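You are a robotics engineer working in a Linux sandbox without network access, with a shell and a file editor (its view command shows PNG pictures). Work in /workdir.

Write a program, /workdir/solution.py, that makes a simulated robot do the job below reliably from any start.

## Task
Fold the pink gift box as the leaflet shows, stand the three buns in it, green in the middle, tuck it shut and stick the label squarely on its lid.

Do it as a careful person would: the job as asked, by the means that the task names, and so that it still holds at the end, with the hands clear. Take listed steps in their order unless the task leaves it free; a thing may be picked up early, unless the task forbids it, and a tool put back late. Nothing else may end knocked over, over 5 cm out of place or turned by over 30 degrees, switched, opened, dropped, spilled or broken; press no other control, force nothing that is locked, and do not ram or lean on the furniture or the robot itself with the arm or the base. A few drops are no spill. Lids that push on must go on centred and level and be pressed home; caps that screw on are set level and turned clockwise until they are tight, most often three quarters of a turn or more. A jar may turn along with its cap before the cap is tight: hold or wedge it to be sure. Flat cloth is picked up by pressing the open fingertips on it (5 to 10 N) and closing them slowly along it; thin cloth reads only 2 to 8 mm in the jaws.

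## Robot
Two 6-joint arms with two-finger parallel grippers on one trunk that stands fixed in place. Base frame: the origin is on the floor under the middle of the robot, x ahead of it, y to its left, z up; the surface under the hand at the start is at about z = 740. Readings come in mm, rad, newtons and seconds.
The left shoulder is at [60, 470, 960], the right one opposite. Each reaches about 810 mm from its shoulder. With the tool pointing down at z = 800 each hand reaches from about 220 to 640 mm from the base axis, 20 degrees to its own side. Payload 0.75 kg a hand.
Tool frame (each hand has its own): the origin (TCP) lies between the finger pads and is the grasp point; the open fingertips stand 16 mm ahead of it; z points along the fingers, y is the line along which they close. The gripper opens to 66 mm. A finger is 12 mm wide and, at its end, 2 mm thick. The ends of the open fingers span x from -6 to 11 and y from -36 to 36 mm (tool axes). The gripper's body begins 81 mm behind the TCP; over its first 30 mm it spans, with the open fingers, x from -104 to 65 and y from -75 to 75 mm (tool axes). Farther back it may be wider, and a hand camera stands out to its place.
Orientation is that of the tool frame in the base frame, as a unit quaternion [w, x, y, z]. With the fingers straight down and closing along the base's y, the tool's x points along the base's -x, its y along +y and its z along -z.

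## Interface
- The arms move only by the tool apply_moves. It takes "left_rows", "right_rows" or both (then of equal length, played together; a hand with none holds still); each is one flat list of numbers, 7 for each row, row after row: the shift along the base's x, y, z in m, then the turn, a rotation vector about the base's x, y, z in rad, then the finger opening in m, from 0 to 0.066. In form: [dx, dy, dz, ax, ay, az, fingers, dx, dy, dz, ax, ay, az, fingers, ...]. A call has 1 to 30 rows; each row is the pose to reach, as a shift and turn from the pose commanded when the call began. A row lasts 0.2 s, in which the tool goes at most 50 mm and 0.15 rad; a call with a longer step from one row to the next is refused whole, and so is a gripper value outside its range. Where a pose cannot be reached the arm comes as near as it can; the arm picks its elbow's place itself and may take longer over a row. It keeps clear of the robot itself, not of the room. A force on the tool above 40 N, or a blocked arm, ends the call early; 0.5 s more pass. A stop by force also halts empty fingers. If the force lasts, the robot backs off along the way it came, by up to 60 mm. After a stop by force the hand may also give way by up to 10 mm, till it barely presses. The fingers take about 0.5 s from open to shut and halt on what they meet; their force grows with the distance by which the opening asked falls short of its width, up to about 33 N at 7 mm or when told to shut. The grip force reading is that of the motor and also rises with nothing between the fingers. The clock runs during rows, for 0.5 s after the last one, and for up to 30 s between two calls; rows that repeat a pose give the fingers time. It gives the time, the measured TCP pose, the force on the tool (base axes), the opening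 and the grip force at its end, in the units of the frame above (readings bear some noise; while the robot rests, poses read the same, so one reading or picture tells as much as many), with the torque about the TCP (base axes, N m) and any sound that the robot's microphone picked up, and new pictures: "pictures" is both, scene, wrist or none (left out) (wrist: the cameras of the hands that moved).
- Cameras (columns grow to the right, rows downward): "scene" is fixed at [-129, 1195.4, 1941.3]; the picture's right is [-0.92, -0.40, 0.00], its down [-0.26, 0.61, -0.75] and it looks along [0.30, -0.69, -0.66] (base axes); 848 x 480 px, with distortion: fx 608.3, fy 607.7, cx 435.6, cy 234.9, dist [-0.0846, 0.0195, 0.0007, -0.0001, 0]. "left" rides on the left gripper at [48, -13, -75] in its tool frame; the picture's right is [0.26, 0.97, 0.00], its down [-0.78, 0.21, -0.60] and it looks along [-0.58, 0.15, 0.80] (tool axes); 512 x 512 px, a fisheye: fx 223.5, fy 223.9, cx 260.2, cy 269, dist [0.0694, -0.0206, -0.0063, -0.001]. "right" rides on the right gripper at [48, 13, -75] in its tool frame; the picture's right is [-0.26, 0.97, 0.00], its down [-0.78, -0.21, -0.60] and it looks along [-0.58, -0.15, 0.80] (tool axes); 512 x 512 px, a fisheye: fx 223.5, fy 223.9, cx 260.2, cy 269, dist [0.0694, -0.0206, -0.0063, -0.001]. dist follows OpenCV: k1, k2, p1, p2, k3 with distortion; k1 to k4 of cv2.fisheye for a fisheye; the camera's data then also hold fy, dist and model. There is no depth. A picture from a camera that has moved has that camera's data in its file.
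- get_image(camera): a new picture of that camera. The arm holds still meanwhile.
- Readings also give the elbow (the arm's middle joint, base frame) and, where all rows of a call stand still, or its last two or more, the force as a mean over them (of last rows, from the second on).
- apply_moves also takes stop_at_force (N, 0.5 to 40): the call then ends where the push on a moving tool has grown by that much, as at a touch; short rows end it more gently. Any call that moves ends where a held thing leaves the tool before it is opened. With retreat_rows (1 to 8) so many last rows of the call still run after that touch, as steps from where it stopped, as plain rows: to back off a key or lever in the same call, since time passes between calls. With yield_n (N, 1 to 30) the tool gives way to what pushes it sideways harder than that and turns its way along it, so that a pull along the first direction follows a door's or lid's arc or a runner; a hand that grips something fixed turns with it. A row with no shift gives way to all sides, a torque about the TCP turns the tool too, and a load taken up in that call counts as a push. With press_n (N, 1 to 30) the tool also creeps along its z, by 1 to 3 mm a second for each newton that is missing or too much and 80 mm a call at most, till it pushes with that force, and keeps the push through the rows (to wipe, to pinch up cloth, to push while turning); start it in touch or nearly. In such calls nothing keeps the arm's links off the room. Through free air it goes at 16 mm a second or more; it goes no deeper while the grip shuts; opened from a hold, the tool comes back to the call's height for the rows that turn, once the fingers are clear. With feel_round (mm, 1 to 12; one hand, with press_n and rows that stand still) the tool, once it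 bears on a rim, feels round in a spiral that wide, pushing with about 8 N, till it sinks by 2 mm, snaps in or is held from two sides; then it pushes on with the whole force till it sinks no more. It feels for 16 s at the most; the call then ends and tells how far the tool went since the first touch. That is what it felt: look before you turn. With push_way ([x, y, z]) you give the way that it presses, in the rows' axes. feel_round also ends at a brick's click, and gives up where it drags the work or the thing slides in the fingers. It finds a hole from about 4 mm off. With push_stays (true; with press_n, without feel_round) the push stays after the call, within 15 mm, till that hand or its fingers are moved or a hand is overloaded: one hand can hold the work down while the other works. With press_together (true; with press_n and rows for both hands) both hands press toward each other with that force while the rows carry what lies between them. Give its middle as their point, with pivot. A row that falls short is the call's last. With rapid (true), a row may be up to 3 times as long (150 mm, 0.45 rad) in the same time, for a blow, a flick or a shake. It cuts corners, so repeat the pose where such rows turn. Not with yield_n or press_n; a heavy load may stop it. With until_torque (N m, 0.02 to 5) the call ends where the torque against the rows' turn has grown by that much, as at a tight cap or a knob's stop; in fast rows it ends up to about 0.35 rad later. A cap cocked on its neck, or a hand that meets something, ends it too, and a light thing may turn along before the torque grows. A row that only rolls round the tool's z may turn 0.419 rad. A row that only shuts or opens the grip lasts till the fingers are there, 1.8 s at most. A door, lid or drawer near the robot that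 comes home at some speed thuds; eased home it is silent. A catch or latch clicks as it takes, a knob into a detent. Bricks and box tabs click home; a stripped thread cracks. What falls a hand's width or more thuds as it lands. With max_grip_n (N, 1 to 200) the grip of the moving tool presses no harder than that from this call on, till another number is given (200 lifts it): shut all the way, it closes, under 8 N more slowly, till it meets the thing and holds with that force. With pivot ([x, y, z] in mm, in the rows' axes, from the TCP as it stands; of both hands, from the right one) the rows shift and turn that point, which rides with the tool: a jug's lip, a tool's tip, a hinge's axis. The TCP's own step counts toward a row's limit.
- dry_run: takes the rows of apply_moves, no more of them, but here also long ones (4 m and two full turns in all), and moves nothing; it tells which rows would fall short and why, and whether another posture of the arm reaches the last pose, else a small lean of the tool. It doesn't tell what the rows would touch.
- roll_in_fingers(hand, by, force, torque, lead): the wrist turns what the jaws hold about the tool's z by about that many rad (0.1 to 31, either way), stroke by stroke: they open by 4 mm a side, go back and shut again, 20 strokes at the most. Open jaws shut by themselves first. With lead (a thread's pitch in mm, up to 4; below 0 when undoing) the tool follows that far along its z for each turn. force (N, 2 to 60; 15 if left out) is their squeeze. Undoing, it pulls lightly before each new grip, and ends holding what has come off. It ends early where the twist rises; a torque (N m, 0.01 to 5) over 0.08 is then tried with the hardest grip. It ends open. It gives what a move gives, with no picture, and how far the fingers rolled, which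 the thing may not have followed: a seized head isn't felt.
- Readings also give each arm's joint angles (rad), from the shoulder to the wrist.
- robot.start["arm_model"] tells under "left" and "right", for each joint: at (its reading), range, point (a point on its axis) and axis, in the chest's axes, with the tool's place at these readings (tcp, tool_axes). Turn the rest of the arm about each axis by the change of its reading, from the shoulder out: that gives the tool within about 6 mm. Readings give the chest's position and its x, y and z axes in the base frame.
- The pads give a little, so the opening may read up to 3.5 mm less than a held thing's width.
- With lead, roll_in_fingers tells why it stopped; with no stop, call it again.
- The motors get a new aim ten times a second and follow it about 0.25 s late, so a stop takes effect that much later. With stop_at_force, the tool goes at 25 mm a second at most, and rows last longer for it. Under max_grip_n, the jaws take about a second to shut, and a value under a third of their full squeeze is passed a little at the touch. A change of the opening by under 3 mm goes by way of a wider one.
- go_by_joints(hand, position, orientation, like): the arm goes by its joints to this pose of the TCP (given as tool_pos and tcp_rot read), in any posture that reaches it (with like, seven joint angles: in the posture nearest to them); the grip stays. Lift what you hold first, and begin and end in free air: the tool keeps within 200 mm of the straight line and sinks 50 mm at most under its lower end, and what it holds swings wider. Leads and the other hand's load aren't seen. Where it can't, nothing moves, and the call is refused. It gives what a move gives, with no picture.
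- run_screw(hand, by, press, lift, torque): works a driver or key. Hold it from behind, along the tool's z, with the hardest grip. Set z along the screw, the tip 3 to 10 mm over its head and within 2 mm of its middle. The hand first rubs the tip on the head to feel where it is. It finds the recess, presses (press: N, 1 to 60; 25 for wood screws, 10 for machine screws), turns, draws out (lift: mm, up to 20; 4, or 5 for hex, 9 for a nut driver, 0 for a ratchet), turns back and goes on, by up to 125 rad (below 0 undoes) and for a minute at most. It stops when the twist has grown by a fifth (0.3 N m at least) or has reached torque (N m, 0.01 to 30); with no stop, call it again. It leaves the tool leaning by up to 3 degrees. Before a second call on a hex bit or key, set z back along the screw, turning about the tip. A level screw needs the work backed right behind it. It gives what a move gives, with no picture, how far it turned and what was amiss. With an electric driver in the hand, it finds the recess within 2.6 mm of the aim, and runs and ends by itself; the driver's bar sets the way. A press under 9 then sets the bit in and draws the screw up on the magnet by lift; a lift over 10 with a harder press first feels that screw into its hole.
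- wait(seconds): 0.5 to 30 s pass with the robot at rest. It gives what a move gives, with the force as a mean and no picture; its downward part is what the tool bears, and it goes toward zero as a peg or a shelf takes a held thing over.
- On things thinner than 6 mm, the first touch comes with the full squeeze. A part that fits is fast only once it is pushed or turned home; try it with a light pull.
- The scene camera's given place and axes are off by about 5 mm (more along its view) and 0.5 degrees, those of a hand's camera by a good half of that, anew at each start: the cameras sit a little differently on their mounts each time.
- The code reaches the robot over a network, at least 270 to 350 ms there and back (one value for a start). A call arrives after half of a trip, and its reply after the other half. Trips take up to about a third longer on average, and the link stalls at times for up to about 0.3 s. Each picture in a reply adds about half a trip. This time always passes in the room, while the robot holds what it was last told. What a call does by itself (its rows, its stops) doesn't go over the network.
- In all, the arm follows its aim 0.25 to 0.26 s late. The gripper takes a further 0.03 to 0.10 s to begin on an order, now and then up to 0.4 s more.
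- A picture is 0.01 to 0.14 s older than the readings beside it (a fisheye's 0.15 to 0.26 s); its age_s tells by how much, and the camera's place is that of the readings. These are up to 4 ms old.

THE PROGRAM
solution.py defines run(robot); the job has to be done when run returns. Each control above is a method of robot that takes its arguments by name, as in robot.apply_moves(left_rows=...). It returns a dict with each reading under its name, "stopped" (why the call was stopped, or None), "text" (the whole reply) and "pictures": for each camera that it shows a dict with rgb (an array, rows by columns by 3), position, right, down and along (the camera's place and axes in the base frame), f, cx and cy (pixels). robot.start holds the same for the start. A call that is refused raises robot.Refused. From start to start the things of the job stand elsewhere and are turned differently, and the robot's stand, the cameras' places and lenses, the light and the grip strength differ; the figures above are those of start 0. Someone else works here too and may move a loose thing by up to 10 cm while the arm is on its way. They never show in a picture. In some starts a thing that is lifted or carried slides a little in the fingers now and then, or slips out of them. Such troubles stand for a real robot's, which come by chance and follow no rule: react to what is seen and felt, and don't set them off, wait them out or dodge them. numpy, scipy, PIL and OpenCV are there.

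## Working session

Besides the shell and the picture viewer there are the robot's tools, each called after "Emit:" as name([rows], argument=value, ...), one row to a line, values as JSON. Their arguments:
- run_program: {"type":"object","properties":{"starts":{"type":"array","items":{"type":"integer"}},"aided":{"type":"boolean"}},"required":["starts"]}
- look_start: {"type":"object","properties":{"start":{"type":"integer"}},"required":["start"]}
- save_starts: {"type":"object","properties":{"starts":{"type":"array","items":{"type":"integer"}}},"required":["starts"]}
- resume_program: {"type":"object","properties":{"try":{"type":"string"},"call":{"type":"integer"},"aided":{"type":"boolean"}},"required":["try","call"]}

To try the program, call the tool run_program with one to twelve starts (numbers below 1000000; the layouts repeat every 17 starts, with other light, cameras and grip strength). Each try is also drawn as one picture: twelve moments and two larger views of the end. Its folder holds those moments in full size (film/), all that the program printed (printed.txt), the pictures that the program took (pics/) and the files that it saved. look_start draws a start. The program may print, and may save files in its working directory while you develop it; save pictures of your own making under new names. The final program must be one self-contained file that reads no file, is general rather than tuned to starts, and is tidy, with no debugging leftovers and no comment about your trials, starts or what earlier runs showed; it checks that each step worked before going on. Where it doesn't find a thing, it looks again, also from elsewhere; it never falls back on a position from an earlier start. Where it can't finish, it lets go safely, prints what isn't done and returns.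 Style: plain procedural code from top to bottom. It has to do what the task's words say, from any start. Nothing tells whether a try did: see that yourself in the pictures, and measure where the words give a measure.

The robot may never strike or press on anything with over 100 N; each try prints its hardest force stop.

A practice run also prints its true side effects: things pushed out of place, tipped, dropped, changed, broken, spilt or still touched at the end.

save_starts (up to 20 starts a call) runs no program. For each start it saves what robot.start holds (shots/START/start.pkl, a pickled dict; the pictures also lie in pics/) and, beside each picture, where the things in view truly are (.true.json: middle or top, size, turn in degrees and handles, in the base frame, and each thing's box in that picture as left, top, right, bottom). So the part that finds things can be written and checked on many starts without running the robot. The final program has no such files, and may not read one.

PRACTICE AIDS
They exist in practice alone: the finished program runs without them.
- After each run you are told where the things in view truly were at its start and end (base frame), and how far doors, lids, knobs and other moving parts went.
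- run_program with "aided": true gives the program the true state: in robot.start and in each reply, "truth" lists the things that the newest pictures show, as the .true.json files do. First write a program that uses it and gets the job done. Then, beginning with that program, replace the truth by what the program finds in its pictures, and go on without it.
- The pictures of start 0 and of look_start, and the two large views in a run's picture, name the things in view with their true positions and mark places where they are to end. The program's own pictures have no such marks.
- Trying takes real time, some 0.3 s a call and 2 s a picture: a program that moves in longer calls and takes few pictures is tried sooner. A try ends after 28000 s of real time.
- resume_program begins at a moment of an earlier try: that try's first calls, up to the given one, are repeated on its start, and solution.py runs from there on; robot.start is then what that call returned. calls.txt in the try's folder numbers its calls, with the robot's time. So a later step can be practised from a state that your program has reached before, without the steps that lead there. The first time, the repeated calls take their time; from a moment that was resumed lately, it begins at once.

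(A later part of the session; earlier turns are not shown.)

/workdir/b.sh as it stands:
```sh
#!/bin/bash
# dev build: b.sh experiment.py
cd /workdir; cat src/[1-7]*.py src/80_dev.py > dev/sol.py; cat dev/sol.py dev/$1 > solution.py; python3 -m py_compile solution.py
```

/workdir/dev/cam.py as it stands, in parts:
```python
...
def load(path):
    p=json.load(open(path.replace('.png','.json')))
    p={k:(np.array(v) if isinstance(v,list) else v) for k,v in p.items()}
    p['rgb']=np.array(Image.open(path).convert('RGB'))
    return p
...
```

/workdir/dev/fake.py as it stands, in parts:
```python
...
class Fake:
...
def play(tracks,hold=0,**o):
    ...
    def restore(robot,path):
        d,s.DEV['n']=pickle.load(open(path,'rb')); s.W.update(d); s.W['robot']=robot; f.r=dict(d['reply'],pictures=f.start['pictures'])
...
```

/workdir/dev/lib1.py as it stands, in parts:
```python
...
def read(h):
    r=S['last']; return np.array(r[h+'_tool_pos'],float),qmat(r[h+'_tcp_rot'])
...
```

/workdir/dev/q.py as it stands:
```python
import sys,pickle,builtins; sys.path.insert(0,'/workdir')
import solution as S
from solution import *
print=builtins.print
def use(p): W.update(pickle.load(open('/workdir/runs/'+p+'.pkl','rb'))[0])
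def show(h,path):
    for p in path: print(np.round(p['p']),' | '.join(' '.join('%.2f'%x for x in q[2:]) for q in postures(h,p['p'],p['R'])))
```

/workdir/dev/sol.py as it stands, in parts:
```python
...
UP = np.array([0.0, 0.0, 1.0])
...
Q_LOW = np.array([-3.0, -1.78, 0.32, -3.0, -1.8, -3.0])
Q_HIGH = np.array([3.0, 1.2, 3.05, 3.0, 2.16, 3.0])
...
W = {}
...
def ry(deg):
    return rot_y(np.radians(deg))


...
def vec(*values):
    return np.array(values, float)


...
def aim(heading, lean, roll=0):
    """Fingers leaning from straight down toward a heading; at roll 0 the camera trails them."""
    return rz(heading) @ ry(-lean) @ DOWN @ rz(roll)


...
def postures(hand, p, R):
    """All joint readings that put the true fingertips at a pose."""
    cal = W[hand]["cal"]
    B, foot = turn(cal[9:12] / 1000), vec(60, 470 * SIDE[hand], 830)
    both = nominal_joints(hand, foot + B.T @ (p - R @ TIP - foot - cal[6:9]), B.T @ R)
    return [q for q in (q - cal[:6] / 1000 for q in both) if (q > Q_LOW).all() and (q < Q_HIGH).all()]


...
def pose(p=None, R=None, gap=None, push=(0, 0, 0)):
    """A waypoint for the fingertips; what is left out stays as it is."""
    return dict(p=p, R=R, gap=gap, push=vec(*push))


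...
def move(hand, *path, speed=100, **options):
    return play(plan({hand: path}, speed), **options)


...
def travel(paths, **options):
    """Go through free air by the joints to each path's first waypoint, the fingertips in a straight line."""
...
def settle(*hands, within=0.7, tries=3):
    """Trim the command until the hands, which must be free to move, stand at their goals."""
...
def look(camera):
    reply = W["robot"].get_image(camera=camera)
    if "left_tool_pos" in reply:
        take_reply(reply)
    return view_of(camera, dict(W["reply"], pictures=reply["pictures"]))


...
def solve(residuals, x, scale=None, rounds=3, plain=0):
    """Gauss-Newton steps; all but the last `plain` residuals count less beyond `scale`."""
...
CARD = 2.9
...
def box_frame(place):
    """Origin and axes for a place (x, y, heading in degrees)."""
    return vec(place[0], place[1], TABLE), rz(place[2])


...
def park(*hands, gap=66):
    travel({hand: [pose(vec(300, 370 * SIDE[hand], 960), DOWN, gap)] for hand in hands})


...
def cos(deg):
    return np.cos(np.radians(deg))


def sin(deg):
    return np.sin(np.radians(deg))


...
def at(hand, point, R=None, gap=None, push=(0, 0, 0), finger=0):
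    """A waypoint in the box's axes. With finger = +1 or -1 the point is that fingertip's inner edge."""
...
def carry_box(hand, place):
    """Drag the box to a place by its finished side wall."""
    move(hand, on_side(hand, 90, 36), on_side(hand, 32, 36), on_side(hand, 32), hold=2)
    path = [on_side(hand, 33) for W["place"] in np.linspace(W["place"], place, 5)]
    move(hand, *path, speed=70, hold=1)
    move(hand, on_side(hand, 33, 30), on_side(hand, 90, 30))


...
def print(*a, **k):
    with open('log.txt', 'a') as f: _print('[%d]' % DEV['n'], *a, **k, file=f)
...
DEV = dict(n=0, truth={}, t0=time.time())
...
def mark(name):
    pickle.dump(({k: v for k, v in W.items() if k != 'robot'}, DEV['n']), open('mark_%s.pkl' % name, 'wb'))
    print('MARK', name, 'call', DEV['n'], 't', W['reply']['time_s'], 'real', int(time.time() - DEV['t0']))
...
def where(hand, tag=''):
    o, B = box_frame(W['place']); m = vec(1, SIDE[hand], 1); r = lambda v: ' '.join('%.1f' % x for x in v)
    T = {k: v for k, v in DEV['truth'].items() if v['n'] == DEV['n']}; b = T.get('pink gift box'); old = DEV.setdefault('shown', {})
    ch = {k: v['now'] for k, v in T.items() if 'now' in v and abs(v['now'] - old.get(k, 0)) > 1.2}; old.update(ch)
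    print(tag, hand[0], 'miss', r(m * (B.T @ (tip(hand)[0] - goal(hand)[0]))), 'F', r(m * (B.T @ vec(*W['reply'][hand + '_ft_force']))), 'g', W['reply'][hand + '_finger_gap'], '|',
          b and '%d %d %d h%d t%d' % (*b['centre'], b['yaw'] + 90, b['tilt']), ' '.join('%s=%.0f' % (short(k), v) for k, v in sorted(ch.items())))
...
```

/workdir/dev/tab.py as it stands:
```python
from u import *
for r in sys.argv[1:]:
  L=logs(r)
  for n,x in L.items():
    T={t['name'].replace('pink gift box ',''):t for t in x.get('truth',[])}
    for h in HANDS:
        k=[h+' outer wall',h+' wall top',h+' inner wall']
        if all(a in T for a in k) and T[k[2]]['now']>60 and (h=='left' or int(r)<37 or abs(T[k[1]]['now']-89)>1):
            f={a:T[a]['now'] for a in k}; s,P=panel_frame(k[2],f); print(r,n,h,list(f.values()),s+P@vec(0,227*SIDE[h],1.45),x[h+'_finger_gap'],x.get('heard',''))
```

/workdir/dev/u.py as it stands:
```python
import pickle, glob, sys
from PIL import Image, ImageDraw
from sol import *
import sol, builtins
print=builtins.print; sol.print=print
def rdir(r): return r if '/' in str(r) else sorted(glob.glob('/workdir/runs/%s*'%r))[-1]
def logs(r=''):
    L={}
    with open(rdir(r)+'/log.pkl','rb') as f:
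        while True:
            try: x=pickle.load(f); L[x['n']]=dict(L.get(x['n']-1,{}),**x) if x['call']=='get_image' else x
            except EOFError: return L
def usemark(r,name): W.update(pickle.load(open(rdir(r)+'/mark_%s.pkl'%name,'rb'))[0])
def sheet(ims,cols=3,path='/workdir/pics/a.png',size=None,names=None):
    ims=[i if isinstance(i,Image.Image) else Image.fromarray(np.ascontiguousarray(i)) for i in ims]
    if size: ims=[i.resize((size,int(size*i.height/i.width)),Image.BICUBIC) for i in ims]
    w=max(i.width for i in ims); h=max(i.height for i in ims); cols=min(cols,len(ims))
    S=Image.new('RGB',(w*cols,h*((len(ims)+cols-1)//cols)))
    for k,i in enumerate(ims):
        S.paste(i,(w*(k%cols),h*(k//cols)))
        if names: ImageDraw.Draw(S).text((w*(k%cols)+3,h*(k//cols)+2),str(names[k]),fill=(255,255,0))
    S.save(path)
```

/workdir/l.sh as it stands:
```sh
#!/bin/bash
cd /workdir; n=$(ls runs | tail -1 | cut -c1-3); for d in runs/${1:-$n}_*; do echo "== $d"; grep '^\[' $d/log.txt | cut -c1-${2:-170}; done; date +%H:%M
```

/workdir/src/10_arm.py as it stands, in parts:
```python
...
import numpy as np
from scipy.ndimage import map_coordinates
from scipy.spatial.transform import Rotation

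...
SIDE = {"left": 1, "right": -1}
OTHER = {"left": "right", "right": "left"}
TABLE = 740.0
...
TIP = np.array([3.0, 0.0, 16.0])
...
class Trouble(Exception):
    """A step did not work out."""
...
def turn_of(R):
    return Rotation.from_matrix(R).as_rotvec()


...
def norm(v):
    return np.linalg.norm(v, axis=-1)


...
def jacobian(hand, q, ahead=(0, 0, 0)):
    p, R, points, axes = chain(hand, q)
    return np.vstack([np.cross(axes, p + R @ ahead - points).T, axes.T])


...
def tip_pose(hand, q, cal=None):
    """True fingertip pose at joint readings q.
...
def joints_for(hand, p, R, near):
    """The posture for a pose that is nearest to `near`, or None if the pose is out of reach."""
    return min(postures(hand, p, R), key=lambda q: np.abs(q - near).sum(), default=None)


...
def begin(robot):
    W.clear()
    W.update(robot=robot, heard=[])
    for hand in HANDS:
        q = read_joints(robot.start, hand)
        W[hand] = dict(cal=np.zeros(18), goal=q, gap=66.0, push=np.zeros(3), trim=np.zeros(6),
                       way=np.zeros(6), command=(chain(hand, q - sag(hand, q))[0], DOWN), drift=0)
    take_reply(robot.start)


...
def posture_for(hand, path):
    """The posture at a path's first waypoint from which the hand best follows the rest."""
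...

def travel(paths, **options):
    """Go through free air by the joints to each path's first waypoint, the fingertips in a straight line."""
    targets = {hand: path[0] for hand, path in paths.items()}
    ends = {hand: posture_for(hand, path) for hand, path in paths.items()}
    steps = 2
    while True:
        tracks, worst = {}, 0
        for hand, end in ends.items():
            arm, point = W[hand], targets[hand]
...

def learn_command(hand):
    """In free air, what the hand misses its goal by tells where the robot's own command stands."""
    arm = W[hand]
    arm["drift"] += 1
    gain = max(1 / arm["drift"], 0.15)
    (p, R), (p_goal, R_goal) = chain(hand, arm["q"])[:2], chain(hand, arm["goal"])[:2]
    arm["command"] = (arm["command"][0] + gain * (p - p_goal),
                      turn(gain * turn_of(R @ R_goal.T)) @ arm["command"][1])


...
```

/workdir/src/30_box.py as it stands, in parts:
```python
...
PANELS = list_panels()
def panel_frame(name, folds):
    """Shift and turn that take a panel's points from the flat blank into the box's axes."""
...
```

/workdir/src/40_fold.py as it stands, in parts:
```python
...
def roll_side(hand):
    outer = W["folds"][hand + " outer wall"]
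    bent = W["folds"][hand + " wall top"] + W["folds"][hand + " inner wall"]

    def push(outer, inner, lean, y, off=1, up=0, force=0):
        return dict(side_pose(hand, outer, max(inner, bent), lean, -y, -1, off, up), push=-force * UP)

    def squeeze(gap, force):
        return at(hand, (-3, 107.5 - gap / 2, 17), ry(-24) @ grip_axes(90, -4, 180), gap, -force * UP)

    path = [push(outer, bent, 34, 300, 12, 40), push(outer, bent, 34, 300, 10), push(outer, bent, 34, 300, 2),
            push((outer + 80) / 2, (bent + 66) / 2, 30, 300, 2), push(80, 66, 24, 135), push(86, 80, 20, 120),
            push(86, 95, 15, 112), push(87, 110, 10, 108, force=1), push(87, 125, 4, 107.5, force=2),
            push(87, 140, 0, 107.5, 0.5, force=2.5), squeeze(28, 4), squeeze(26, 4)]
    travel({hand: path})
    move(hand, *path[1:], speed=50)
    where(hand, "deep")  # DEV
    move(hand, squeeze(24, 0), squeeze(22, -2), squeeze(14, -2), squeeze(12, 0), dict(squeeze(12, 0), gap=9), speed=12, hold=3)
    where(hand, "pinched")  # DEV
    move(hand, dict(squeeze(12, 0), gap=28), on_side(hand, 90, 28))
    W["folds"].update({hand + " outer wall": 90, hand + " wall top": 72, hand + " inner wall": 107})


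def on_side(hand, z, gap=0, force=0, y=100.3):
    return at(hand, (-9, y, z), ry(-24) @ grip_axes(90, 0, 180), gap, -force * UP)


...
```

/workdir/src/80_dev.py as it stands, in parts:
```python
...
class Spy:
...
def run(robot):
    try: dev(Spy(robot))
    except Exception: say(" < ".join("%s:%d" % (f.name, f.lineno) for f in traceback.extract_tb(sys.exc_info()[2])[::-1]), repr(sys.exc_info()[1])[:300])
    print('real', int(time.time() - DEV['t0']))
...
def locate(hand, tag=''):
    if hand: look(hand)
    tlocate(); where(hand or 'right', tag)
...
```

Emit:
resume_program(try="038_start2", call=170, aided=true)

```text
start 2: the program ran to its end; ended at 500 s after 11 calls; force stops 0; side effects: none; picture: runs/039_start2/film.png
truly, at the start (base frame, mm): pink gift box middle [359.0, -28.0, 741.0], turned -58.0 degrees; purple cased bun middle [282.0, 341.0, 759.0], turned -115.0 degrees; green cased bun middle [399.0, 339.0, 759.0], turned -72.0 degrees; purple cased bun middle [620.0, 261.0, 759.0], turned -20.0 degrees; order label middle [520.0, -346.0, 815.0], turned -87.0 degrees; pink gift box left back ear middle [361.0, 118.0, 741.0], turned to 0.0 degrees (shut 90.0, open 0.0); pink gift box left lid wing middle [434.0, 153.0, 741.0], turned to 0.0 degrees (shut 90.0, open 0.0); pink gift box left inner wall middle [254.0, 138.0, 741.0], turned to -0.0 degrees (shut 90.0, open 0.0); pink gift box left wall top middle [271.0, 112.0, 741.0], turned to -0.0 degrees (shut 90.0, open 0.0); pink gift box left outer wall middle [288.0, 84.0, 741.0], turned to -0.0 degrees (shut 90.0, open 0.0); pink gift box front wall middle [291.0, -70.0, 741.0], turned to 0.0 degrees (shut 90.0, open 0.0); pink gift box left front ear middle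 [227.0, 34.0, 741.0], turned to -0.0 degrees (shut 90.0, open 0.0); pink gift box right front ear middle [357.0, -174.0, 741.0], turned to -0.0 degrees (shut 90.0, open 0.0); pink gift box back wall middle [427.0, 15.0, 741.0], turned to -0.0 degrees (shut 90.0, open 0.0); pink gift box right outer wall middle [429.0, -140.0, 741.0], turned to -0.0 degrees (shut 90.0, open 0.0); pink gift box lid middle [494.0, 57.0, 741.0], turned to -0.0 degrees (shut 90.0, open 0.0)
truly, at the end (base frame, mm): pink gift box middle [368.0, -44.0, 741.0], turned -91.0 degrees; purple cased bun middle [282.0, 341.0, 759.0], turned -115.0 degrees; green cased bun middle [399.0, 339.0, 759.0], turned -72.0 degrees; purple cased bun middle [620.0, 261.0, 759.0], turned -20.0 degrees; order label middle [520.0, -346.0, 815.0], turned -87.0 degrees; pink gift box left wall top middle [369.0, 57.0, 800.0], turned to 89.2 degrees (shut 90.0, open 0.0); pink gift box left lid wing middle [424.0, 69.0, 850.0], turned to -1.0 degrees (shut 90.0, open 0.0); pink gift box right lid wing middle [421.0, -157.0, 850.0], turned to 1.0 degrees (shut 90.0, open 0.0); pink gift box left inner wall middle [369.0, 53.0, 771.0], turned to 90.1 degrees (shut 90.0, open 0.0); pink gift box lid middle [422.0, -44.0, 849.0], turned to -0.2 degrees (shut 90.0, open 0.0); pink gift box left outer wall middle [369.0, 60.0, 771.0], turned to 89.5 degrees (shut 90.0, open 0.0); pink gift box left front ear middle [337.0, 57.0, 771.0], turned to 89.4 degrees (shut 90.0, open 0.0); pink gift box right wall top middle [367.0, -144.0, 800.0], turned to 89.1 degrees (shut 90.0, open 0.0); pink gift box left back ear middle [399.0, 56.0, 770.0], turned to 89.4 degrees (shut 90.0, open 0.0); pink gift box tuck flap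 middle [425.0, -44.0, 925.0], turned to 0.0 degrees (shut 90.0, open 0.0); pink gift box right inner wall middle [367.0, -140.0, 771.0], turned to 90.2 degrees (shut 90.0, open 0.0)
truly, parts that move: pink gift box left back ear turns from 90 (shut) to 0 (open) degrees: 0 at the start, 0 to 89.4 on the way, 89.4 at the end; pink gift box left lid wing turns from 90 (shut) to 0 (open) degrees: 0 at the start, -1 to 0 on the way, -1 at the end; pink gift box left inner wall turns from 90 (shut) to 0 (open) degrees: -0 at the start, -0 to 110 on the way, 90.1 at the end; pink gift box left wall top turns from 90 (shut) to 0 (open) degrees: -0 at the start, -0 to 89.8 on the way, 89.2 at the end; pink gift box left outer wall turns from 90 (shut) to 0 (open) degrees: -0 at the start, -0 to 90 on the way, 89.5 at the end; pink gift box front wall turns from 90 (shut) to 0 (open) degrees: 0 at the start, 0 to 84 on the way, 83.5 at the end; pink gift box left front ear turns from 90 (shut) to 0 (open) degrees: -0 at the start, -0 to 89.5 on the way, 89.4 at the end; pink gift box right front ear turns from 90 (shut) to 0 (open) degrees: -0 at the start, -0 to -0 on the way, -0 at the end
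```

```bash
cd /workdir && ./l.sh; cd dev; python3 tab.py 039
```

```text
== runs/039_start2
[171] down l miss -2.2 -0.2 -0.4 F 1.5 -5.0 11.6 g 8.3 | 370 -47 741 h-1 t0 BW=89 FW=84 LFE=90 LIW=110 LOW=90 LWT=70 RIW=90 RWT=89
[172] slipped l miss -6.0 4.6 -8.7 F 0.6 -3.8 3.0 g 12.0 | 368 -44 741 h-1 t0 LIW=104 LWT=76
[175]  l miss 0.9 1.0 -0.8 F 0.6 0.0 -2.7 g 28.3 | 368 -44 741 h-1 t0 
[175] MARK rolled call 175 t 489.4 real 26
[177] apply_moves {'heard': 'click'}
[177] tab l miss 0.1 -0.4 1.5 F -0.0 0.3 15.1 g 0.0 | 368 -44 741 h-1 t0 LIW=90 LWT=89
[179]  l miss -0.2 -1.1 -0.6 F -0.1 -2.2 -1.6 g 30.1 | 368 -44 741 h-1 t0 
[181]  r miss -1.0 -0.6 0.2 F -0.4 -0.6 -3.9 g 0.0 | 368 -44 741 h-1 t0 LBE=89
[181] MARK tray call 181 t 499.3 real 37
[181] real 37
04:46
039 171 left [90.0, 70.1, 110.0] [ 0.  97.5  2.7] 8.3 
039 172 left [89.8, 76.4, 103.8] [ 0.  97.4  2. ] 12.0 
039 173 left [89.7, 76.1, 102.8] [ 0.  96.1  2.1] 11.3 
039 174 left [89.7, 76.3, 102.8] [ 0.  96.3  2. ] 28.3 
039 175 left [89.7, 76.3, 102.8] [ 0.  96.3  2. ] 28.3 
039 176 left [89.7, 76.3, 102.8] [ 0.  96.3  2. ] 0.0 
039 177 left [89.6, 89.1, 90.2] [ 0.  96.3  0.6] 0.0 click
039 178 left [89.5, 89.2, 90.1] [ 0.  96.3  0.6] 30.1 
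039 179 left [89.5, 89.2, 90.1] [ 0.  96.3  0.6] 30.1 
039 180 left [89.5, 89.2, 90.1] [ 0.  96.3  0.6] 30.1 
039 181 left [89.5, 89.2, 90.1] [ 0.  96.3  0.6] 30.1 
```

```bash
cd /workdir && python3 - <<'E'
s=open('src/40_fold.py').read()
a=s.index("    move(hand, squeeze(24, 0), squeeze(22, -2)"); b=s.index("def on_side(")
s=s[:a]+'''    move(hand, squeeze(24, 0), squeeze(22, -2), squeeze(14, -2), squeeze(12, 0), on_side(hand, 17, 3), speed=12, hold=2)
    where(hand, "pinched")  # DEV
    # As the jaws ease off they slip down the walls and draw the tab into its slot.
    move(hand, on_side(hand, 17, 3, 14), on_side(hand, 17, 10, 14), on_side(hand, 17, 10), speed=3)
    where(hand, "slipped")  # DEV
    move(hand, on_side(hand, 17, 28), on_side(hand, 90, 28))
    W["folds"].update({hand + " outer wall": 90, hand + " wall top": 76, hand + " inner wall": 103})


'''+s[b:]
s=s.replace("return at(hand, (-9, y, z), ry(-24)","return at(hand, (-3, y, z), ry(-24)")
open('src/40_fold.py','w').write(s)
E
cat > dev/e21.py <<'E'
def dev(robot):
    restore(robot,'/workdir/runs/039_start2/mark_tray.pkl')
    park('right')
    move('left',at('left',(-30,200,130)))
    for p,R in ((vec(330,340,860),aim(0,-15)),(vec(480,300,880),aim(-20,0))):
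        travel({'left':[pose(p,R,66)]}); look('left')
    R=aim(-25,24); b=vec(282,341,740)
    travel({'left':[pose(b+UP*90,R,66)]}); look('left')
    for z in (34,28,22,16,10):
        move('left',pose(b+UP*z,R,66)); 
        r=move('left',pose(b+UP*z,R,44),hold=6,max_grip_n=3); where('left',z); print(r['left_grip_force'],[ (t['centre'],t['size'],t['tilt']) for t in r['truth'] if 'bun' in t['name'] and t['centre'][0]<330])
        move('left',pose(b+UP*z,R,66))
    move('left',pose(b+UP*16,R,66)); look('left'); mark('around')
    for f in (3,6,10,15,25):
        r=move('left',pose(b+UP*16,R,40),hold=6,max_grip_n=f); where('left',f); print(r['left_grip_force'])
E
./b.sh e21.py && python3 dev/fake.py 2 | tail
```

```text
plan:284 < plan:24 < move:292 < dev:1050 < run:991 Trouble('the left hand cannot reach [282. 341. 793.]')
fake ok 189 calls 15 s [366.  -43.6  -0.9]
```

```bash
cd /workdir/dev && python3 - <<'E'
from q import *
import json,glob
use('039_start2/mark_tray')
for b in ((241,380),(282,341),(250,220),(400,340),(500,380),(630,200),(630,380)):
    s=''
    for h in range(-180,180,15):
        rooms=[max([min((q-Q_LOW).min(),(Q_HIGH-q).min(),abs(q[4])) for q in postures('left',vec(*b,z),aim(h,24))],default=-1) for z in (755,800,860)]
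        s+=' %4s'%('.' if min(rooms)<0 else int(100*min(rooms)))
    print(b,s)
print(' '*10,''.join(' %4d'%h for h in range(-180,180,15)))
for k in range(17):
    T=json.load(open(glob.glob('/workdir/shots/%d/pics/*scene.true.json'%k)[0]))
    T=T if isinstance(T,list) else T['things']
    print(k,[(t['name'][0],*map(int,t['centre'][:2])) for t in T if 'bun' in t['name'] or t['name']=='pink gift box'])
E
```

```text
(241, 380)     3   15   27   38   47   39   32   24   18   13    7   11   15   21   28   36   44   42   31   22   13    3    .    .
(282, 341)     7   18   29   40   55   56   47   37   29   18    6   18   29   38   47   56   56   48   38   26   14    2    .    .
(250, 220)    31   44   56   67   57   45   33   21   11   11   21   33   45   57   69   64   52   39   26   11    .    .    3   17
(400, 340)     4   20   35   50   64   71   64   51   37   23    9    6   20   34   48   62   72   68   61   47   31   16    .    .
(500, 380)     .   15   33   40   45   50   55   60   56   42   28   20   23   35   50   62   58   52   47   42   37   32   13    .
(630, 200)     .    .    .    .    .    .    .   10   18   23   25   24   21   15    5    .    .    .    .    .    .    .    .    .
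(630, 380)     .    .    .    .    .    2   15   24   31   37   40   42   42   40   36   30   23   13    .    .    .    .    .    .
            -180 -165 -150 -135 -120 -105  -90  -75  -60  -45  -30  -15    0   15   30   45   60   75   90  105  120  135  150  165
0 [('p', 342, -40), ('p', 303, 330), ('g', 411, 261), ('p', 585, 212)]
1 [('p', 357, -48), ('p', 260, 358), ('g', 447, 227), ('p', 426, 346)]
2 [('p', 359, -28), ('p', 282, 341), ('g', 399, 339), ('p', 620, 261)]
3 [('p', 334, 21), ('p', 291, 332), ('g', 414, 332), ('p', 573, 296)]
4 [('p', 341, 26), ('p', 258, 278), ('g', 381, 345), ('p', 499, 321)]
5 [('p', 374, 48), ('p', 246, 246), ('g', 367, 338), ('p', 580, 270)]
6 [('p', 339, 16), ('p', 305, 371), ('g', 403, 310), ('p', 523, 255)]
7 [('p', 336, -39), ('p', 241, 274), ('g', 509, 221), ('p', 488, 335)]
8 [('p', 335, -20), ('p', 325, 218), ('g', 398, 338), ('p', 555, 278)]
9 [('p', 351, 5), ('p', 291, 362), ('g', 383, 335), ('p', 547, 235)]
10 [('p', 363, 11), ('p', 266, 315), ('g', 395, 295), ('p', 519, 283)]
11 [('p', 353, -25), ('p', 320, 222), ('g', 539, 208), ('p', 427, 380)]
12 [('p', 348, 46), ('p', 249, 354), ('g', 384, 368), ('p', 484, 258)]
13 [('p', 329, -10), ('p', 317, 340), ('g', 407, 286), ('p', 541, 355)]
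14 [('p', 381, -13), ('p', 249, 345), ('g', 286, 241), ('p', 504, 379)]
15 [('p', 316, 14), ('p', 288, 375), ('g', 317, 277), ('p', 577, 263)]
16 [('p', 331, -31), ('p', 354, 236), ('g', 393, 341), ('p', 631, 200)]
```

```bash
cd /workdir && sed -i 's/R=aim(-25,24)/R=aim(15,24)/' dev/e21.py && ./b.sh e21.py && python3 dev/fake.py 2 | tail -3
```

```text
  210 dev:14 1 rows: l plate -6 (0 eye)
  211 dev:14 1 rows: l plate -6 (0 eye)
fake ok 211 calls 50 s [366.  -43.6  -0.9]
```

Emit:
resume_program(try="039_start2", call=181, aided=true)

```text
start 2: the program ran to its end; ended at 562 s after 31 calls; force stops 0; side effects: gift bun is still touched; picture: runs/040_start2/film.png
truly, at the start (base frame, mm): pink gift box middle [359.0, -28.0, 741.0], turned -58.0 degrees; purple cased bun middle [282.0, 341.0, 759.0], turned -115.0 degrees; green cased bun middle [399.0, 339.0, 759.0], turned -72.0 degrees; purple cased bun middle [620.0, 261.0, 759.0], turned -20.0 degrees; order label middle [520.0, -346.0, 815.0], turned -87.0 degrees; pink gift box left back ear middle [361.0, 118.0, 741.0], turned to 0.0 degrees (shut 90.0, open 0.0); pink gift box left lid wing middle [434.0, 153.0, 741.0], turned to 0.0 degrees (shut 90.0, open 0.0); pink gift box left inner wall middle [254.0, 138.0, 741.0], turned to -0.0 degrees (shut 90.0, open 0.0); pink gift box left wall top middle [271.0, 112.0, 741.0], turned to -0.0 degrees (shut 90.0, open 0.0); pink gift box left outer wall middle [288.0, 84.0, 741.0], turned to -0.0 degrees (shut 90.0, open 0.0); pink gift box front wall middle [291.0, -70.0, 741.0], turned to 0.0 degrees (shut 90.0, open 0.0); pink gift box left front ear middle [227.0, 34.0, 741.0], turned to -0.0 degrees (shut 90.0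, open 0.0); pink gift box right front ear middle [357.0, -174.0, 741.0], turned to -0.0 degrees (shut 90.0, open 0.0); pink gift box back wall middle [427.0, 15.0, 741.0], turned to -0.0 degrees (shut 90.0, open 0.0); pink gift box right outer wall middle [429.0, -140.0, 741.0], turned to -0.0 degrees (shut 90.0, open 0.0); pink gift box lid middle [494.0, 57.0, 741.0], turned to -0.0 degrees (shut 90.0, open 0.0)
truly, at the end (base frame, mm): pink gift box middle [368.0, -44.0, 741.0], turned -91.0 degrees; purple cased bun middle [285.0, 341.0, 760.0], turned -130.0 degrees; green cased bun middle [399.0, 339.0, 759.0], turned -72.0 degrees; purple cased bun middle [620.0, 261.0, 759.0], turned -20.0 degrees; order label middle [520.0, -346.0, 815.0], turned -87.0 degrees; pink gift box right lid wing middle [421.0, -157.0, 850.0], turned to 1.0 degrees (shut 90.0, open 0.0); pink gift box left front ear middle [337.0, 57.0, 771.0], turned to 89.4 degrees (shut 90.0, open 0.0); pink gift box right wall top middle [367.0, -144.0, 800.0], turned to 89.1 degrees (shut 90.0, open 0.0); pink gift box left outer wall middle [369.0, 60.0, 771.0], turned to 89.5 degrees (shut 90.0, open 0.0); pink gift box left wall top middle [369.0, 57.0, 800.0], turned to 89.2 degrees (shut 90.0, open 0.0); pink gift box left inner wall middle [369.0, 53.0, 771.0], turned to 90.1 degrees (shut 90.0, open 0.0); pink gift box right front ear middle [335.0, -143.0, 771.0], turned to 89.4 degrees (shut 90.0, open 0.0); pink gift box left back ear middle [399.0, 56.0, 770.0], turned to 89.4 degrees (shut 90.0, open 0.0); pink gift box right outer wall middle [367.0, -147.0, 771.0], turned to 89.5 degrees (shut 90.0, open 0.0); pink gift box right inner wall middle [367.0, -140.0, 771.0],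 turned to 90.2 degrees (shut 90.0, open 0.0); pink gift box left lid wing middle [424.0, 69.0, 850.0], turned to -1.0 degrees (shut 90.0, open 0.0)
truly, parts that move: pink gift box left back ear turns from 90 (shut) to 0 (open) degrees: 0 at the start, 0 to 89.4 on the way, 89.4 at the end; pink gift box left lid wing turns from 90 (shut) to 0 (open) degrees: 0 at the start, -1 to 0 on the way, -1 at the end; pink gift box left inner wall turns from 90 (shut) to 0 (open) degrees: -0 at the start, -0 to 110 on the way, 90.1 at the end; pink gift box left wall top turns from 90 (shut) to 0 (open) degrees: -0 at the start, -0 to 89.8 on the way, 89.2 at the end; pink gift box left outer wall turns from 90 (shut) to 0 (open) degrees: -0 at the start, -0 to 90 on the way, 89.5 at the end; pink gift box front wall turns from 90 (shut) to 0 (open) degrees: 0 at the start, 0 to 84 on the way, 83.5 at the end; pink gift box left front ear turns from 90 (shut) to 0 (open) degrees: -0 at the start, -0 to 89.5 on the way, 89.4 at the end; pink gift box right front ear turns from 90 (shut) to 0 (open) degrees: -0 at the start, -0 to 89.4 on the way, 89.4 at the end
```

```bash
cd /workdir && ./l.sh; cd dev; cat > im.py <<'E'
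from u import *
L=logs(sys.argv[1]); ns=[int(a) for a in sys.argv[2:]]
I=[(n,L[n]['pictures'][c]['rgb']) for n in L if (n in ns or not ns and L[n]['call']=='get_image') for c in L[n]['pictures']]
sheet([i for _,i in I],3,names=[n for n,_ in I])
E
python3 im.py 040
```

```text
== runs/040_start2
[191] 34 l miss -1.3 1.5 -3.0 F 1.8 -1.2 1.7 g 44.9 | 368 -44 741 h-1 t0 BW=89 FW=84 LBE=89 LFE=89 LIW=90 LOW=90 LWT=89 RIW=90
[191] 0.0 [([282.0, 341.0, 759.0], [56.0, 53.0, 39.0], 0)]
[194] 28 l miss -3.4 1.7 -3.6 F 0.4 -0.2 -0.6 g 43.7 | 368 -44 741 h-1 t0 
[194] 0.1 [([282.0, 342.0, 759.0], [56.0, 53.0, 39.0], 0)]
[197] apply_moves {'stopped': 'stopped in row 4 (left hand): the held thing left the tool; the commanded pose is now the measured one', 'stopped in row 4 (left hand)': 't
[198] 22 l miss -2.1 1.6 -2.4 F 1.6 0.5 3.7 g 43.9 | 368 -44 741 h-1 t0 
[198] 0.4 [([282.0, 343.0, 760.0], [56.0, 53.0, 39.0], 1)]
[201] 16 l miss -3.3 -0.4 -3.0 F -0.1 -1.0 3.1 g 55.0 | 368 -44 741 h-1 t0 
[201] 5.2 [([281.0, 341.0, 759.0], [56.0, 53.0, 39.0], 0)]
[204] 10 l miss -2.6 -0.9 -3.0 F 0.1 1.6 2.8 g 54.5 | 368 -44 741 h-1 t0 
[204] 4.9 [([282.0, 340.0, 760.0], [56.0, 53.0, 39.0], 0)]
[207] MARK around call 207 t 548.7 real 62
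[208] 3 l miss -1.5 -1.8 0.2 F 2.0 -1.5 0.8 g 52.7 | 368 -44 741 h-1 t0 
[208] 3.3
[209] 6 l miss -1.8 -1.5 0.2 F 1.2 -0.9 0.6 g 52.4 | 368 -44 741 h-1 t0 
[209] 4.2
[210] 10 l miss -1.9 -1.3 0.3 F 1.5 -2.1 -0.2 g 52.2 | 368 -44 741 h-1 t0 
[210] 9.2
[211] 15 l miss -2.0 -1.0 0.3 F 0.7 -0.7 -0.8 g 52.0 | 368 -44 741 h-1 t0 
[211] 14.6
[212] 25 l miss -2.2 -1.1 0.4 F 2.0 -0.1 -0.1 g 51.5 | 368 -44 741 h-1 t0 
[212] 24.2
[212] real 71
04:49
```

View /workdir/pics/a.png

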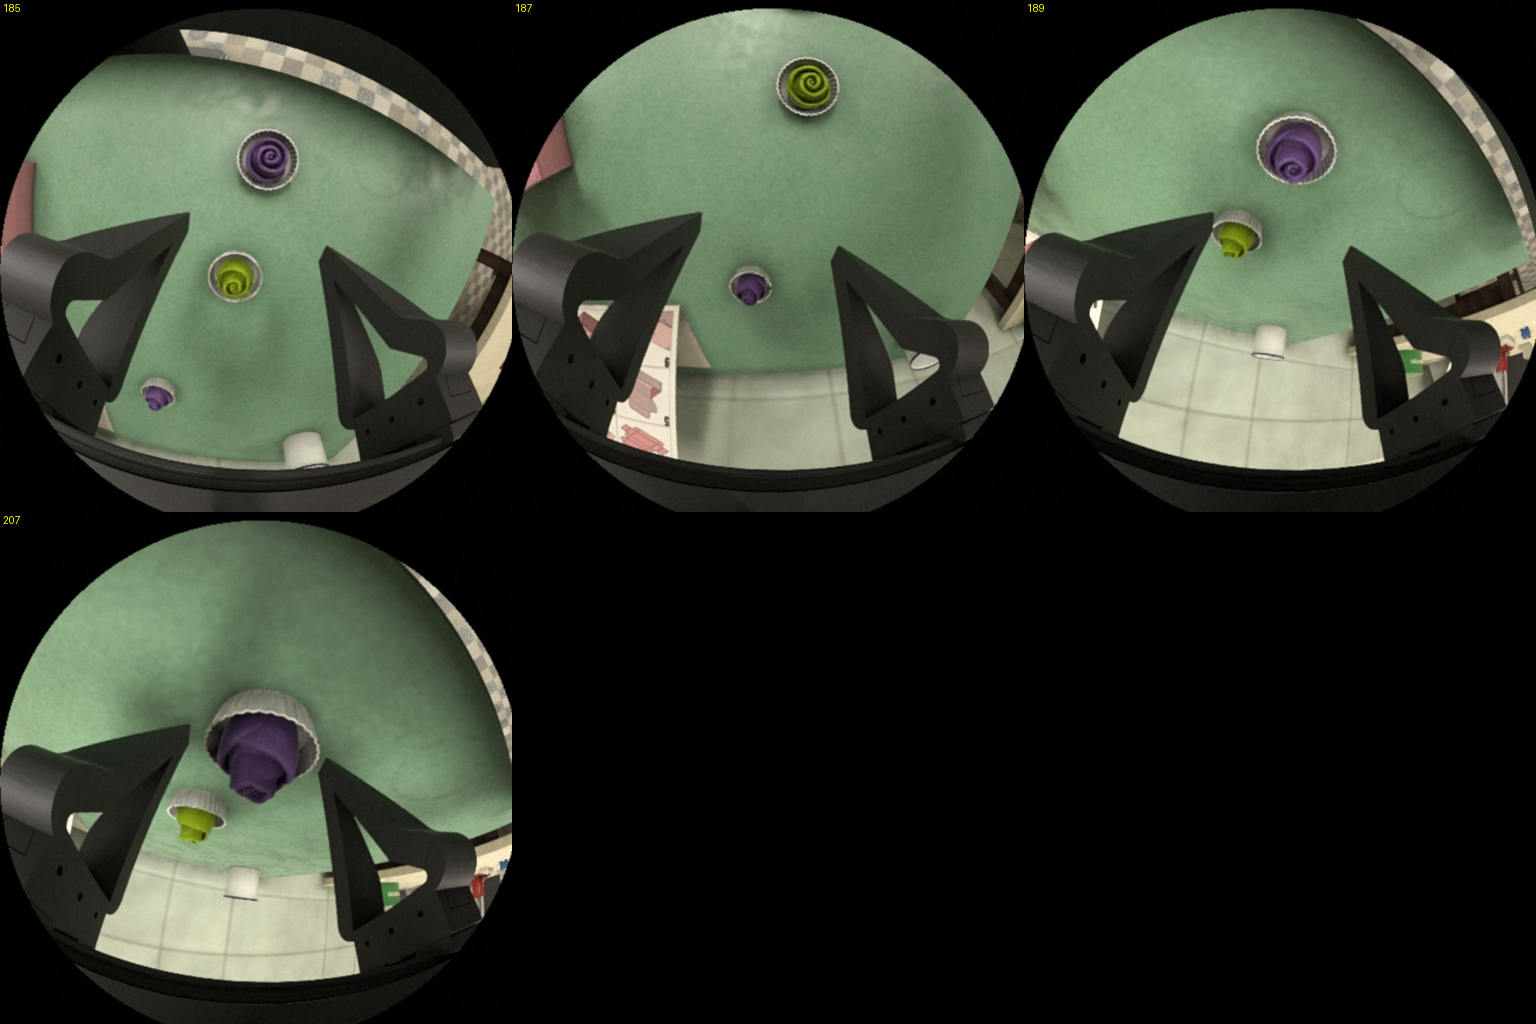

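```bash
cd /workdir && cat > src/50_buns.py <<'E'


# ---------------------------------------------------------------- buns

def at_bun(p, heading, up=0, gap=66, force=0):
    """A waypoint with the pads on the rim of the case of a bun that stands at p."""
    return pose(p + vec(3.5 * cos(heading), 3.5 * sin(heading), 12 + up), aim(heading, 22), gap, -force * UP)


def pick_bun(p, heading):
    path = [at_bun(p, heading, up) for up in (100, 35, 0)]
    travel({"left": path})
    move("left", path[1])
    settle("left", within=1.2)
    move("left", path[2], speed=60)
    move("left", at_bun(p, heading, 0, 40), hold=4, max_grip_n=7)
    where("left", "gripped")  # DEV
    reply = move("left", at_bun(p, heading, 100, 40))
    return reply["left_finger_gap"] > 47


def stand_bun(p, heading):
    path = [at_bun(p, heading, up, 40) for up in (95, 45, 4, -1)]
    travel({"left": path})
    move("left", path[1])
    settle("left", within=1.0)
    reply = move("left", *path[2:], speed=40)
    where("left", "down")  # DEV
    gap = reply["left_finger_gap"] + 5
    move("left", at_bun(p, heading, -1, gap), hold=2, max_grip_n=200)
    move("left", at_bun(p, heading, 20, gap), at_bun(p, heading, 95, gap), speed=60)


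def spread_buns():
    p, heading = at("left", (6, 0, CARD))["p"], W["place"][2]
    move("left", at_bun(p, heading, 60, 0), at_bun(p, heading, 0, 0))
    settle("left")
    move("left", at_bun(p, heading, 0, 58), speed=20, hold=1)
    move("left", at_bun(p, heading, 0, 40), at_bun(p, heading, 95, 40))
E
cat >> src/80_dev.py <<'E'
def tbuns():
    o, B = box_frame(W['place']); out = [t for t in W['reply'].get('truth', []) if 'bun' in t['name']]
    print('buns', [(t['name'][0], *((vec(*t['centre']) + vec(*W['toff'][:2], 0) - o) @ B).round().astype(int).tolist(), t['tilt']) for t in out])
E
cat > dev/e21.py <<'E'
def dev(robot):
    restore(robot,'/workdir/runs/039_start2/mark_tray.pkl')
    park('right')
    carry_box('left',vec(380,50,0)); locate('left')
    for b,h,y in (((280,341),45,-43),((618,261),-20,43),((397,339),15,0)):
        if y==0: spread_buns(); locate('left'); tbuns()
        pick_bun(vec(*b,740),h)
        stand_bun(at('left',(6,y,CARD))['p'],W['place'][2]); locate('left'); tbuns()
    mark('buns')
E
./b.sh e21.py && python3 dev/fake.py 2
```

```text
  183 carry_box:2<dev:3 5 rows: l TF -1 (3 cam); l LFE -2 (4 f+); l LBE 2 (4 f+); l LOW -5 (4 f+); l LWT -5 (4 f+); l LIW -5 (4 f-)
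  184 carry_box:4<dev:3 9 rows: l TF -1 (8 cam); l LWT -7 (7 f+); l LIW -7 (7 f+); l LFE -3 (7 f+); l LOW -5 (8 f+); l LBE 2 (8 f+)
  185 carry_box:5<dev:3 4 rows: l TF -1 (0 cam)
  189 pick_bun:5<dev:6 3 rows: l plate -5 (2 rail)
  190 pick_bun:6<dev:6 1 rows: l plate -5 (0 rail)
  191 pick_bun:8<dev:6 5 rows: l plate 10 (0 rail)
  193 stand_bun:3<dev:7 3 rows: l TF -13 (2 cam)
  194 stand_bun:5<dev:7 7 rows: l TF -15 (6 cam); l L -8 (6 cam)
  195 stand_bun:8<dev:7 1 rows: l L -8 (0 cam); l TF -15 (0 cam)
  196 stand_bun:9<dev:7 9 rows: l L 1 (0 cam); l TF -15 (1 cam)
  198 travel:29<pick_bun:2 11 rows: l L -12 (2 f-); l TF -15 (2 f+)
  200 pick_bun:5<dev:6 3 rows: l leaflet 8 (2 cam)
  201 pick_bun:6<dev:6 1 rows: l leaflet 3 (0 f+)
  203 travel:29<stand_bun:2 9 rows: l TF -14 (5 f-); l L -11 (6 f-); l LLW -9 (6 f+)
  204 stand_bun:3<dev:7 3 rows: l TF -13 (2 cam)
  205 stand_bun:5<dev:7 7 rows: l TF -15 (6 cam); l L -8 (6 cam)
  206 stand_bun:8<dev:7 1 rows: l L -8 (0 cam); l TF -15 (0 cam)
  207 stand_bun:9<dev:7 9 rows: l L 1 (0 cam); l TF -15 (1 cam)
  209 spread_buns:2<dev:5 6 rows: l TF -15 (5 cam); l L -7 (5 cam)
  210 spread_buns:4<dev:5 8 rows: l L -7 (3 cam); l TF -15 (3 cam)
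  211 spread_buns:5<dev:5 6 rows: l L -7 (0 cam); l TF -15 (0 cam)
  219 stand_bun:3<dev:7 3 rows: l TF -13 (2 cam)
  220 stand_bun:5<dev:7 7 rows: l TF -15 (6 cam); l L -8 (6 cam)
  221 stand_bun:8<dev:7 1 rows: l L -8 (0 cam); l TF -15 (0 cam)
  222 stand_bun:9<dev:7 9 rows: l L 1 (0 cam); l TF -15 (1 cam)
fake ok 223 calls 80 s [380.  50.   0.]
```

```bash
cd /workdir && python3 - <<'E'
s=open('src/10_arm.py').read()
a=s.index("def travel(paths"); b=s.index("def learn_command")
s=s[:a]+'''def free_way(hand, end, bulge, steps):
    """Joints on the way to a posture: the wrist's turn evenly, the fingertips keep to a bulged line."""
    start, rows = W[hand]["goal"], []
    a, b = tip_pose(hand, start)[0], tip_pose(hand, end)[0]
    for t in np.arange(1, steps + 1) / steps:
        part = t * t * (3 - 2 * t) if bulge.any() else t
        q, line = start + (end - start) * part, a + (b - a) * part + bulge * (1 - (2 * t - 1) ** 4)
        for _ in range(4):
            J = jacobian(hand, q, TIP)[:3, :3]
            q[:3] += np.linalg.solve(J.T @ J + np.eye(3) * 30 ** 2, J.T @ (line - tip_pose(hand, q)[0]))
            q = np.clip(q, Q_LOW, Q_HIGH)
        rows.append(q)
    return rows


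def best_bulge(hand, end):
    """The smallest detour that keeps the hand clear of things."""
    things, s = obstacles(hand), SIDE[hand]
    best = (-np.inf, None)
    for bulge in ((0, 0, 0), (0, 0, 40), (-40, 0, 30), (0, 50 * s, 30), (0, 0, 90), (-80, 0, 50), (0, 100 * s, 50),
                  (-70, 80 * s, 50), (0, 0, 150), (-60, 60 * s, 140), (0, 0, 210)):
        room = [clearance(hand, q, things) for q in [W[hand]["goal"]] + free_way(hand, end, vec(*bulge), 16)]
        best = max(best, (min(room[1:-1]), bulge))
        if best[0] >= min(room[0] - 2, room[-1] - 2, 20):
            break
    if best[0] < 5: print("tight travel", hand, best, room[0], room[-1])  # DEV
    return vec(*best[1])


def travel(paths, **options):
    """Go through free air to each path's first waypoint, in the posture that suits the rest of the path."""
    ends = {hand: posture_for(hand, path) for hand, path in paths.items()}
    bulges = {hand: best_bulge(hand, end) for hand, end in ends.items()}
    steps = 2
    for hand, end in ends.items():
        rows = [W[hand]["goal"]] + free_way(hand, end, bulges[hand], 16)
        for q0, q in zip(rows, rows[1:]):
            (p0, R0), (p, R) = tip_pose(hand, q0), tip_pose(hand, q)
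            steps = max(steps, 16 * max(norm(p - p0) / 36, norm(turn_of(R @ R0.T)) / 0.115, np.abs(q - q0).max() / 0.2))
    tracks = {}
    for hand, end in ends.items():
        gap = W[hand]["gap"] if paths[hand][0]["gap"] is None else paths[hand][0]["gap"]
        tracks[hand] = [(q, gap, np.zeros(3)) for q in free_way(hand, end, bulges[hand], int(np.ceil(steps)))]
        W[hand]["trim"] = np.zeros(6)
    reply = play(tracks, **options)
    for hand in ends:
        learn_command(hand)
    return reply


'''+s[b:]
s=s.replace("W.update(robot=robot, heard=[])","W.update(robot=robot, folds={}, things={})")
open('src/10_arm.py','w').write(s)
s=open('src/30_box.py').read()
s+='''

# ---------------------------------------------------------------- keeping clear

def panel_samples(outline, step):
    low, high = outline.min(0) + 0.5, outline.max(0) - 0.5
    grid = [np.linspace(a, b, int((b - a) / step) + 2) for a, b in zip(low, high)]
    return np.array([(x, y, CARD / 2) for x in grid[0] for y in grid[1]
                     if cv2.pointPolygonTest(outline.astype(np.float32), (x, y), True) > -3])


def hand_balls(hand, q):
    """The gripper as balls (x, y, z, radius): fingers, rail, cameras, body and what it carries."""
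    half = W[hand]["gap"] / 2
    balls = [(0, s * (half + r / 2), -back, r) for s in (1, -1) for back, r in ((6, 7), (22, 12), (45, 19), (78, 26))]
    balls += [(x, y, -105, 17) for x in (-16, 16) for y in (-64, -40, 40, 64)]
    balls += [(45, y, -100, 20) for y in (-12, 12)] + [(x, 0, -132, 33) for x in (-50, -85)]
    balls += [(0, 0, -back, 42) for back in (130, 175, 220)]
    balls += [(0, 0, -8, 28)] * (W["reply"][hand + "_finger_gap"] > W[hand]["gap"] + 8)
    balls, (p, R) = np.array(balls, float), tip_pose(hand, q)
    return np.c_[p + balls[:, :3] @ R.T, balls[:, 3]]


def obstacles(hand):
    """The other hand, the box and the loose things as balls."""
    balls = [hand_balls(OTHER[hand], W[OTHER[hand]]["goal"])] + list(W["things"].values())
    if "place" in W:
        origin, B = box_frame(W["place"])
        for name, (_, _, _, outline) in PANELS.items():
            shift, P = panel_frame(name, W["folds"])
            points = origin + (shift + panel_samples(outline, 14) @ P.T) @ B.T
            balls.append(np.c_[points, np.full(len(points), 3)])
    return np.vstack(balls)


def clearance(hand, q, things):
    """The room between a hand and those things, the robot's own plate and the leaflet's stand."""
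    balls = hand_balls(hand, q)
    x, y, z, r = balls.T
    plate = np.maximum(x - 185, z - 835)
    stand = np.maximum(0.9 * (650 - x) + 0.4 * (z - TABLE), np.abs(y - 60) - 230)
    return ((np.minimum(np.minimum(plate, stand), (cdist(balls[:, :3], things[:, :3]) - things[:, 3]).min(1))) - r).min()
'''
open('src/30_box.py','w').write(s)
s=open('src/10_arm.py').read()
s=s.replace("from scipy.ndimage import map_coordinates\n","from scipy.spatial.distance import cdist\n")
open('src/10_arm.py','w').write(s)
s=open('src/80_dev.py').read()
s=s.replace("    try: dev(Spy(robot))","    W.setdefault('things', {})\n    try: dev(Spy(robot))")
open('src/80_dev.py','w').write(s)
s=open('src/50_buns.py').read()
s=s.replace("aim(heading, 22)","aim(heading, 27)").replace("3.5 *","4 *").replace("(6, 0, CARD)","(1, 0, CARD)")
s=s.replace('''def pick_bun(p, heading):
''','''def bun_heading(p):
    """The heading from which the hand best reaches a bun's place on the table."""
    things, best = obstacles("left"), (-np.inf, None)
    for heading in range(-150, 121, 10):
        points = [at_bun(p, heading, up) for up in (0, 50, 100)]
        for q in postures("left", points[0]["p"], points[0]["R"]):
            rows = [joints_for("left", point["p"], point["R"], q) for point in points]
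            if all(row is not None and row[4] * q[4] > 0 for row in rows):
                room = min(min((row - Q_LOW).min(), (Q_HIGH - row).min(), abs(row[4])) for row in rows)
                best = max(best, (min(clearance("left", q, things), 15) + 50 * min(room, 0.3) - abs(heading) / 60, heading))
    if best[1] is None:
        raise Trouble("a bun's place is out of reach")
    return best[1]


def pick_bun(p):
    heading = bun_heading(p)
''')
open('src/50_buns.py','w').write(s)
E
sed -i 's/pick_bun(vec(\*b,740),h)/pick_bun(vec(*b,740))/; s/(6,y,CARD)/(1,y,CARD)/' dev/e21.py; ./b.sh e21.py && time python3 dev/fake.py 2; grep tight /tmp/fake/log.txt
```

```text
hand_balls:715 < obstacles:722 < best_bulge:333 < travel:348 < park:603 < dev:1159 < run:1104 TypeError("can't multiply sequence by non-int of type 'numpy.bool'")
fake ok 181 calls 0 s [366.  -43.6  -0.9]
real	0m0.587s
user	0m0.714s
sys	0m0.057s
```

```bash
cd /workdir && sed -i 's/\[(0, 0, -8, 28)\] \* (W/[(0, 0, -8, 28)] * int(W/' src/30_box.py; ./b.sh e21.py && time python3 dev/fake.py 2; grep tight /tmp/fake/log.txt
```

```text
  183 carry_box:2<dev:3 5 rows: l TF -1 (3 cam); l LFE -2 (4 f+); l LBE 2 (4 f+); l LOW -5 (4 f+); l LWT -5 (4 f+); l LIW -5 (4 f-)
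  184 carry_box:4<dev:3 9 rows: l TF -1 (8 cam); l LWT -7 (7 f+); l LIW -7 (7 f+); l LFE -3 (7 f+); l LOW -5 (8 f+); l LBE 2 (8 f+)
  185 carry_box:5<dev:3 4 rows: l TF -1 (0 cam)
  193 stand_bun:3<dev:7 3 rows: l TF -1 (2 cam)
  194 stand_bun:5<dev:7 7 rows: l TF -1 (3 cam); l L 2 (6 cam)
  195 stand_bun:8<dev:7 1 rows: l L 2 (0 cam); l TF -1 (0 cam); l RWT 3 (0 f-); l RIW 3 (0 f-)
  196 stand_bun:9<dev:7 9 rows: l TF -1 (0 cam)
  200 pick_bun:6<dev:6 3 rows: l leaflet 9 (2 f-)
  201 pick_bun:7<dev:6 1 rows: l leaflet 9 (0 f+)
  204 stand_bun:3<dev:7 3 rows: l TF -1 (2 cam)
  205 stand_bun:5<dev:7 7 rows: l TF -1 (3 cam); l L 2 (6 cam)
  206 stand_bun:8<dev:7 1 rows: l L 2 (0 cam); l TF -1 (0 cam); l LWT 3 (0 f+); l LIW 3 (0 f+)
  207 stand_bun:9<dev:7 9 rows: l TF -1 (0 cam)
  209 spread_buns:2<dev:5 6 rows: l TF -1 (5 cam)
  210 spread_buns:4<dev:5 8 rows: l TF -1 (6 cam)
  211 spread_buns:5<dev:5 6 rows: l TF -1 (2 cam)
  219 stand_bun:3<dev:7 3 rows: l TF -1 (2 cam)
  220 stand_bun:5<dev:7 7 rows: l TF -1 (3 cam); l L 2 (6 cam)
  221 stand_bun:8<dev:7 1 rows: l L 2 (0 cam); l TF -1 (0 cam)
  222 stand_bun:9<dev:7 9 rows: l TF -1 (0 cam)
fake ok 223 calls 91 s [380.  50.   0.]
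real	0m3.803s
user	0m3.769s
sys	0m0.209s
```

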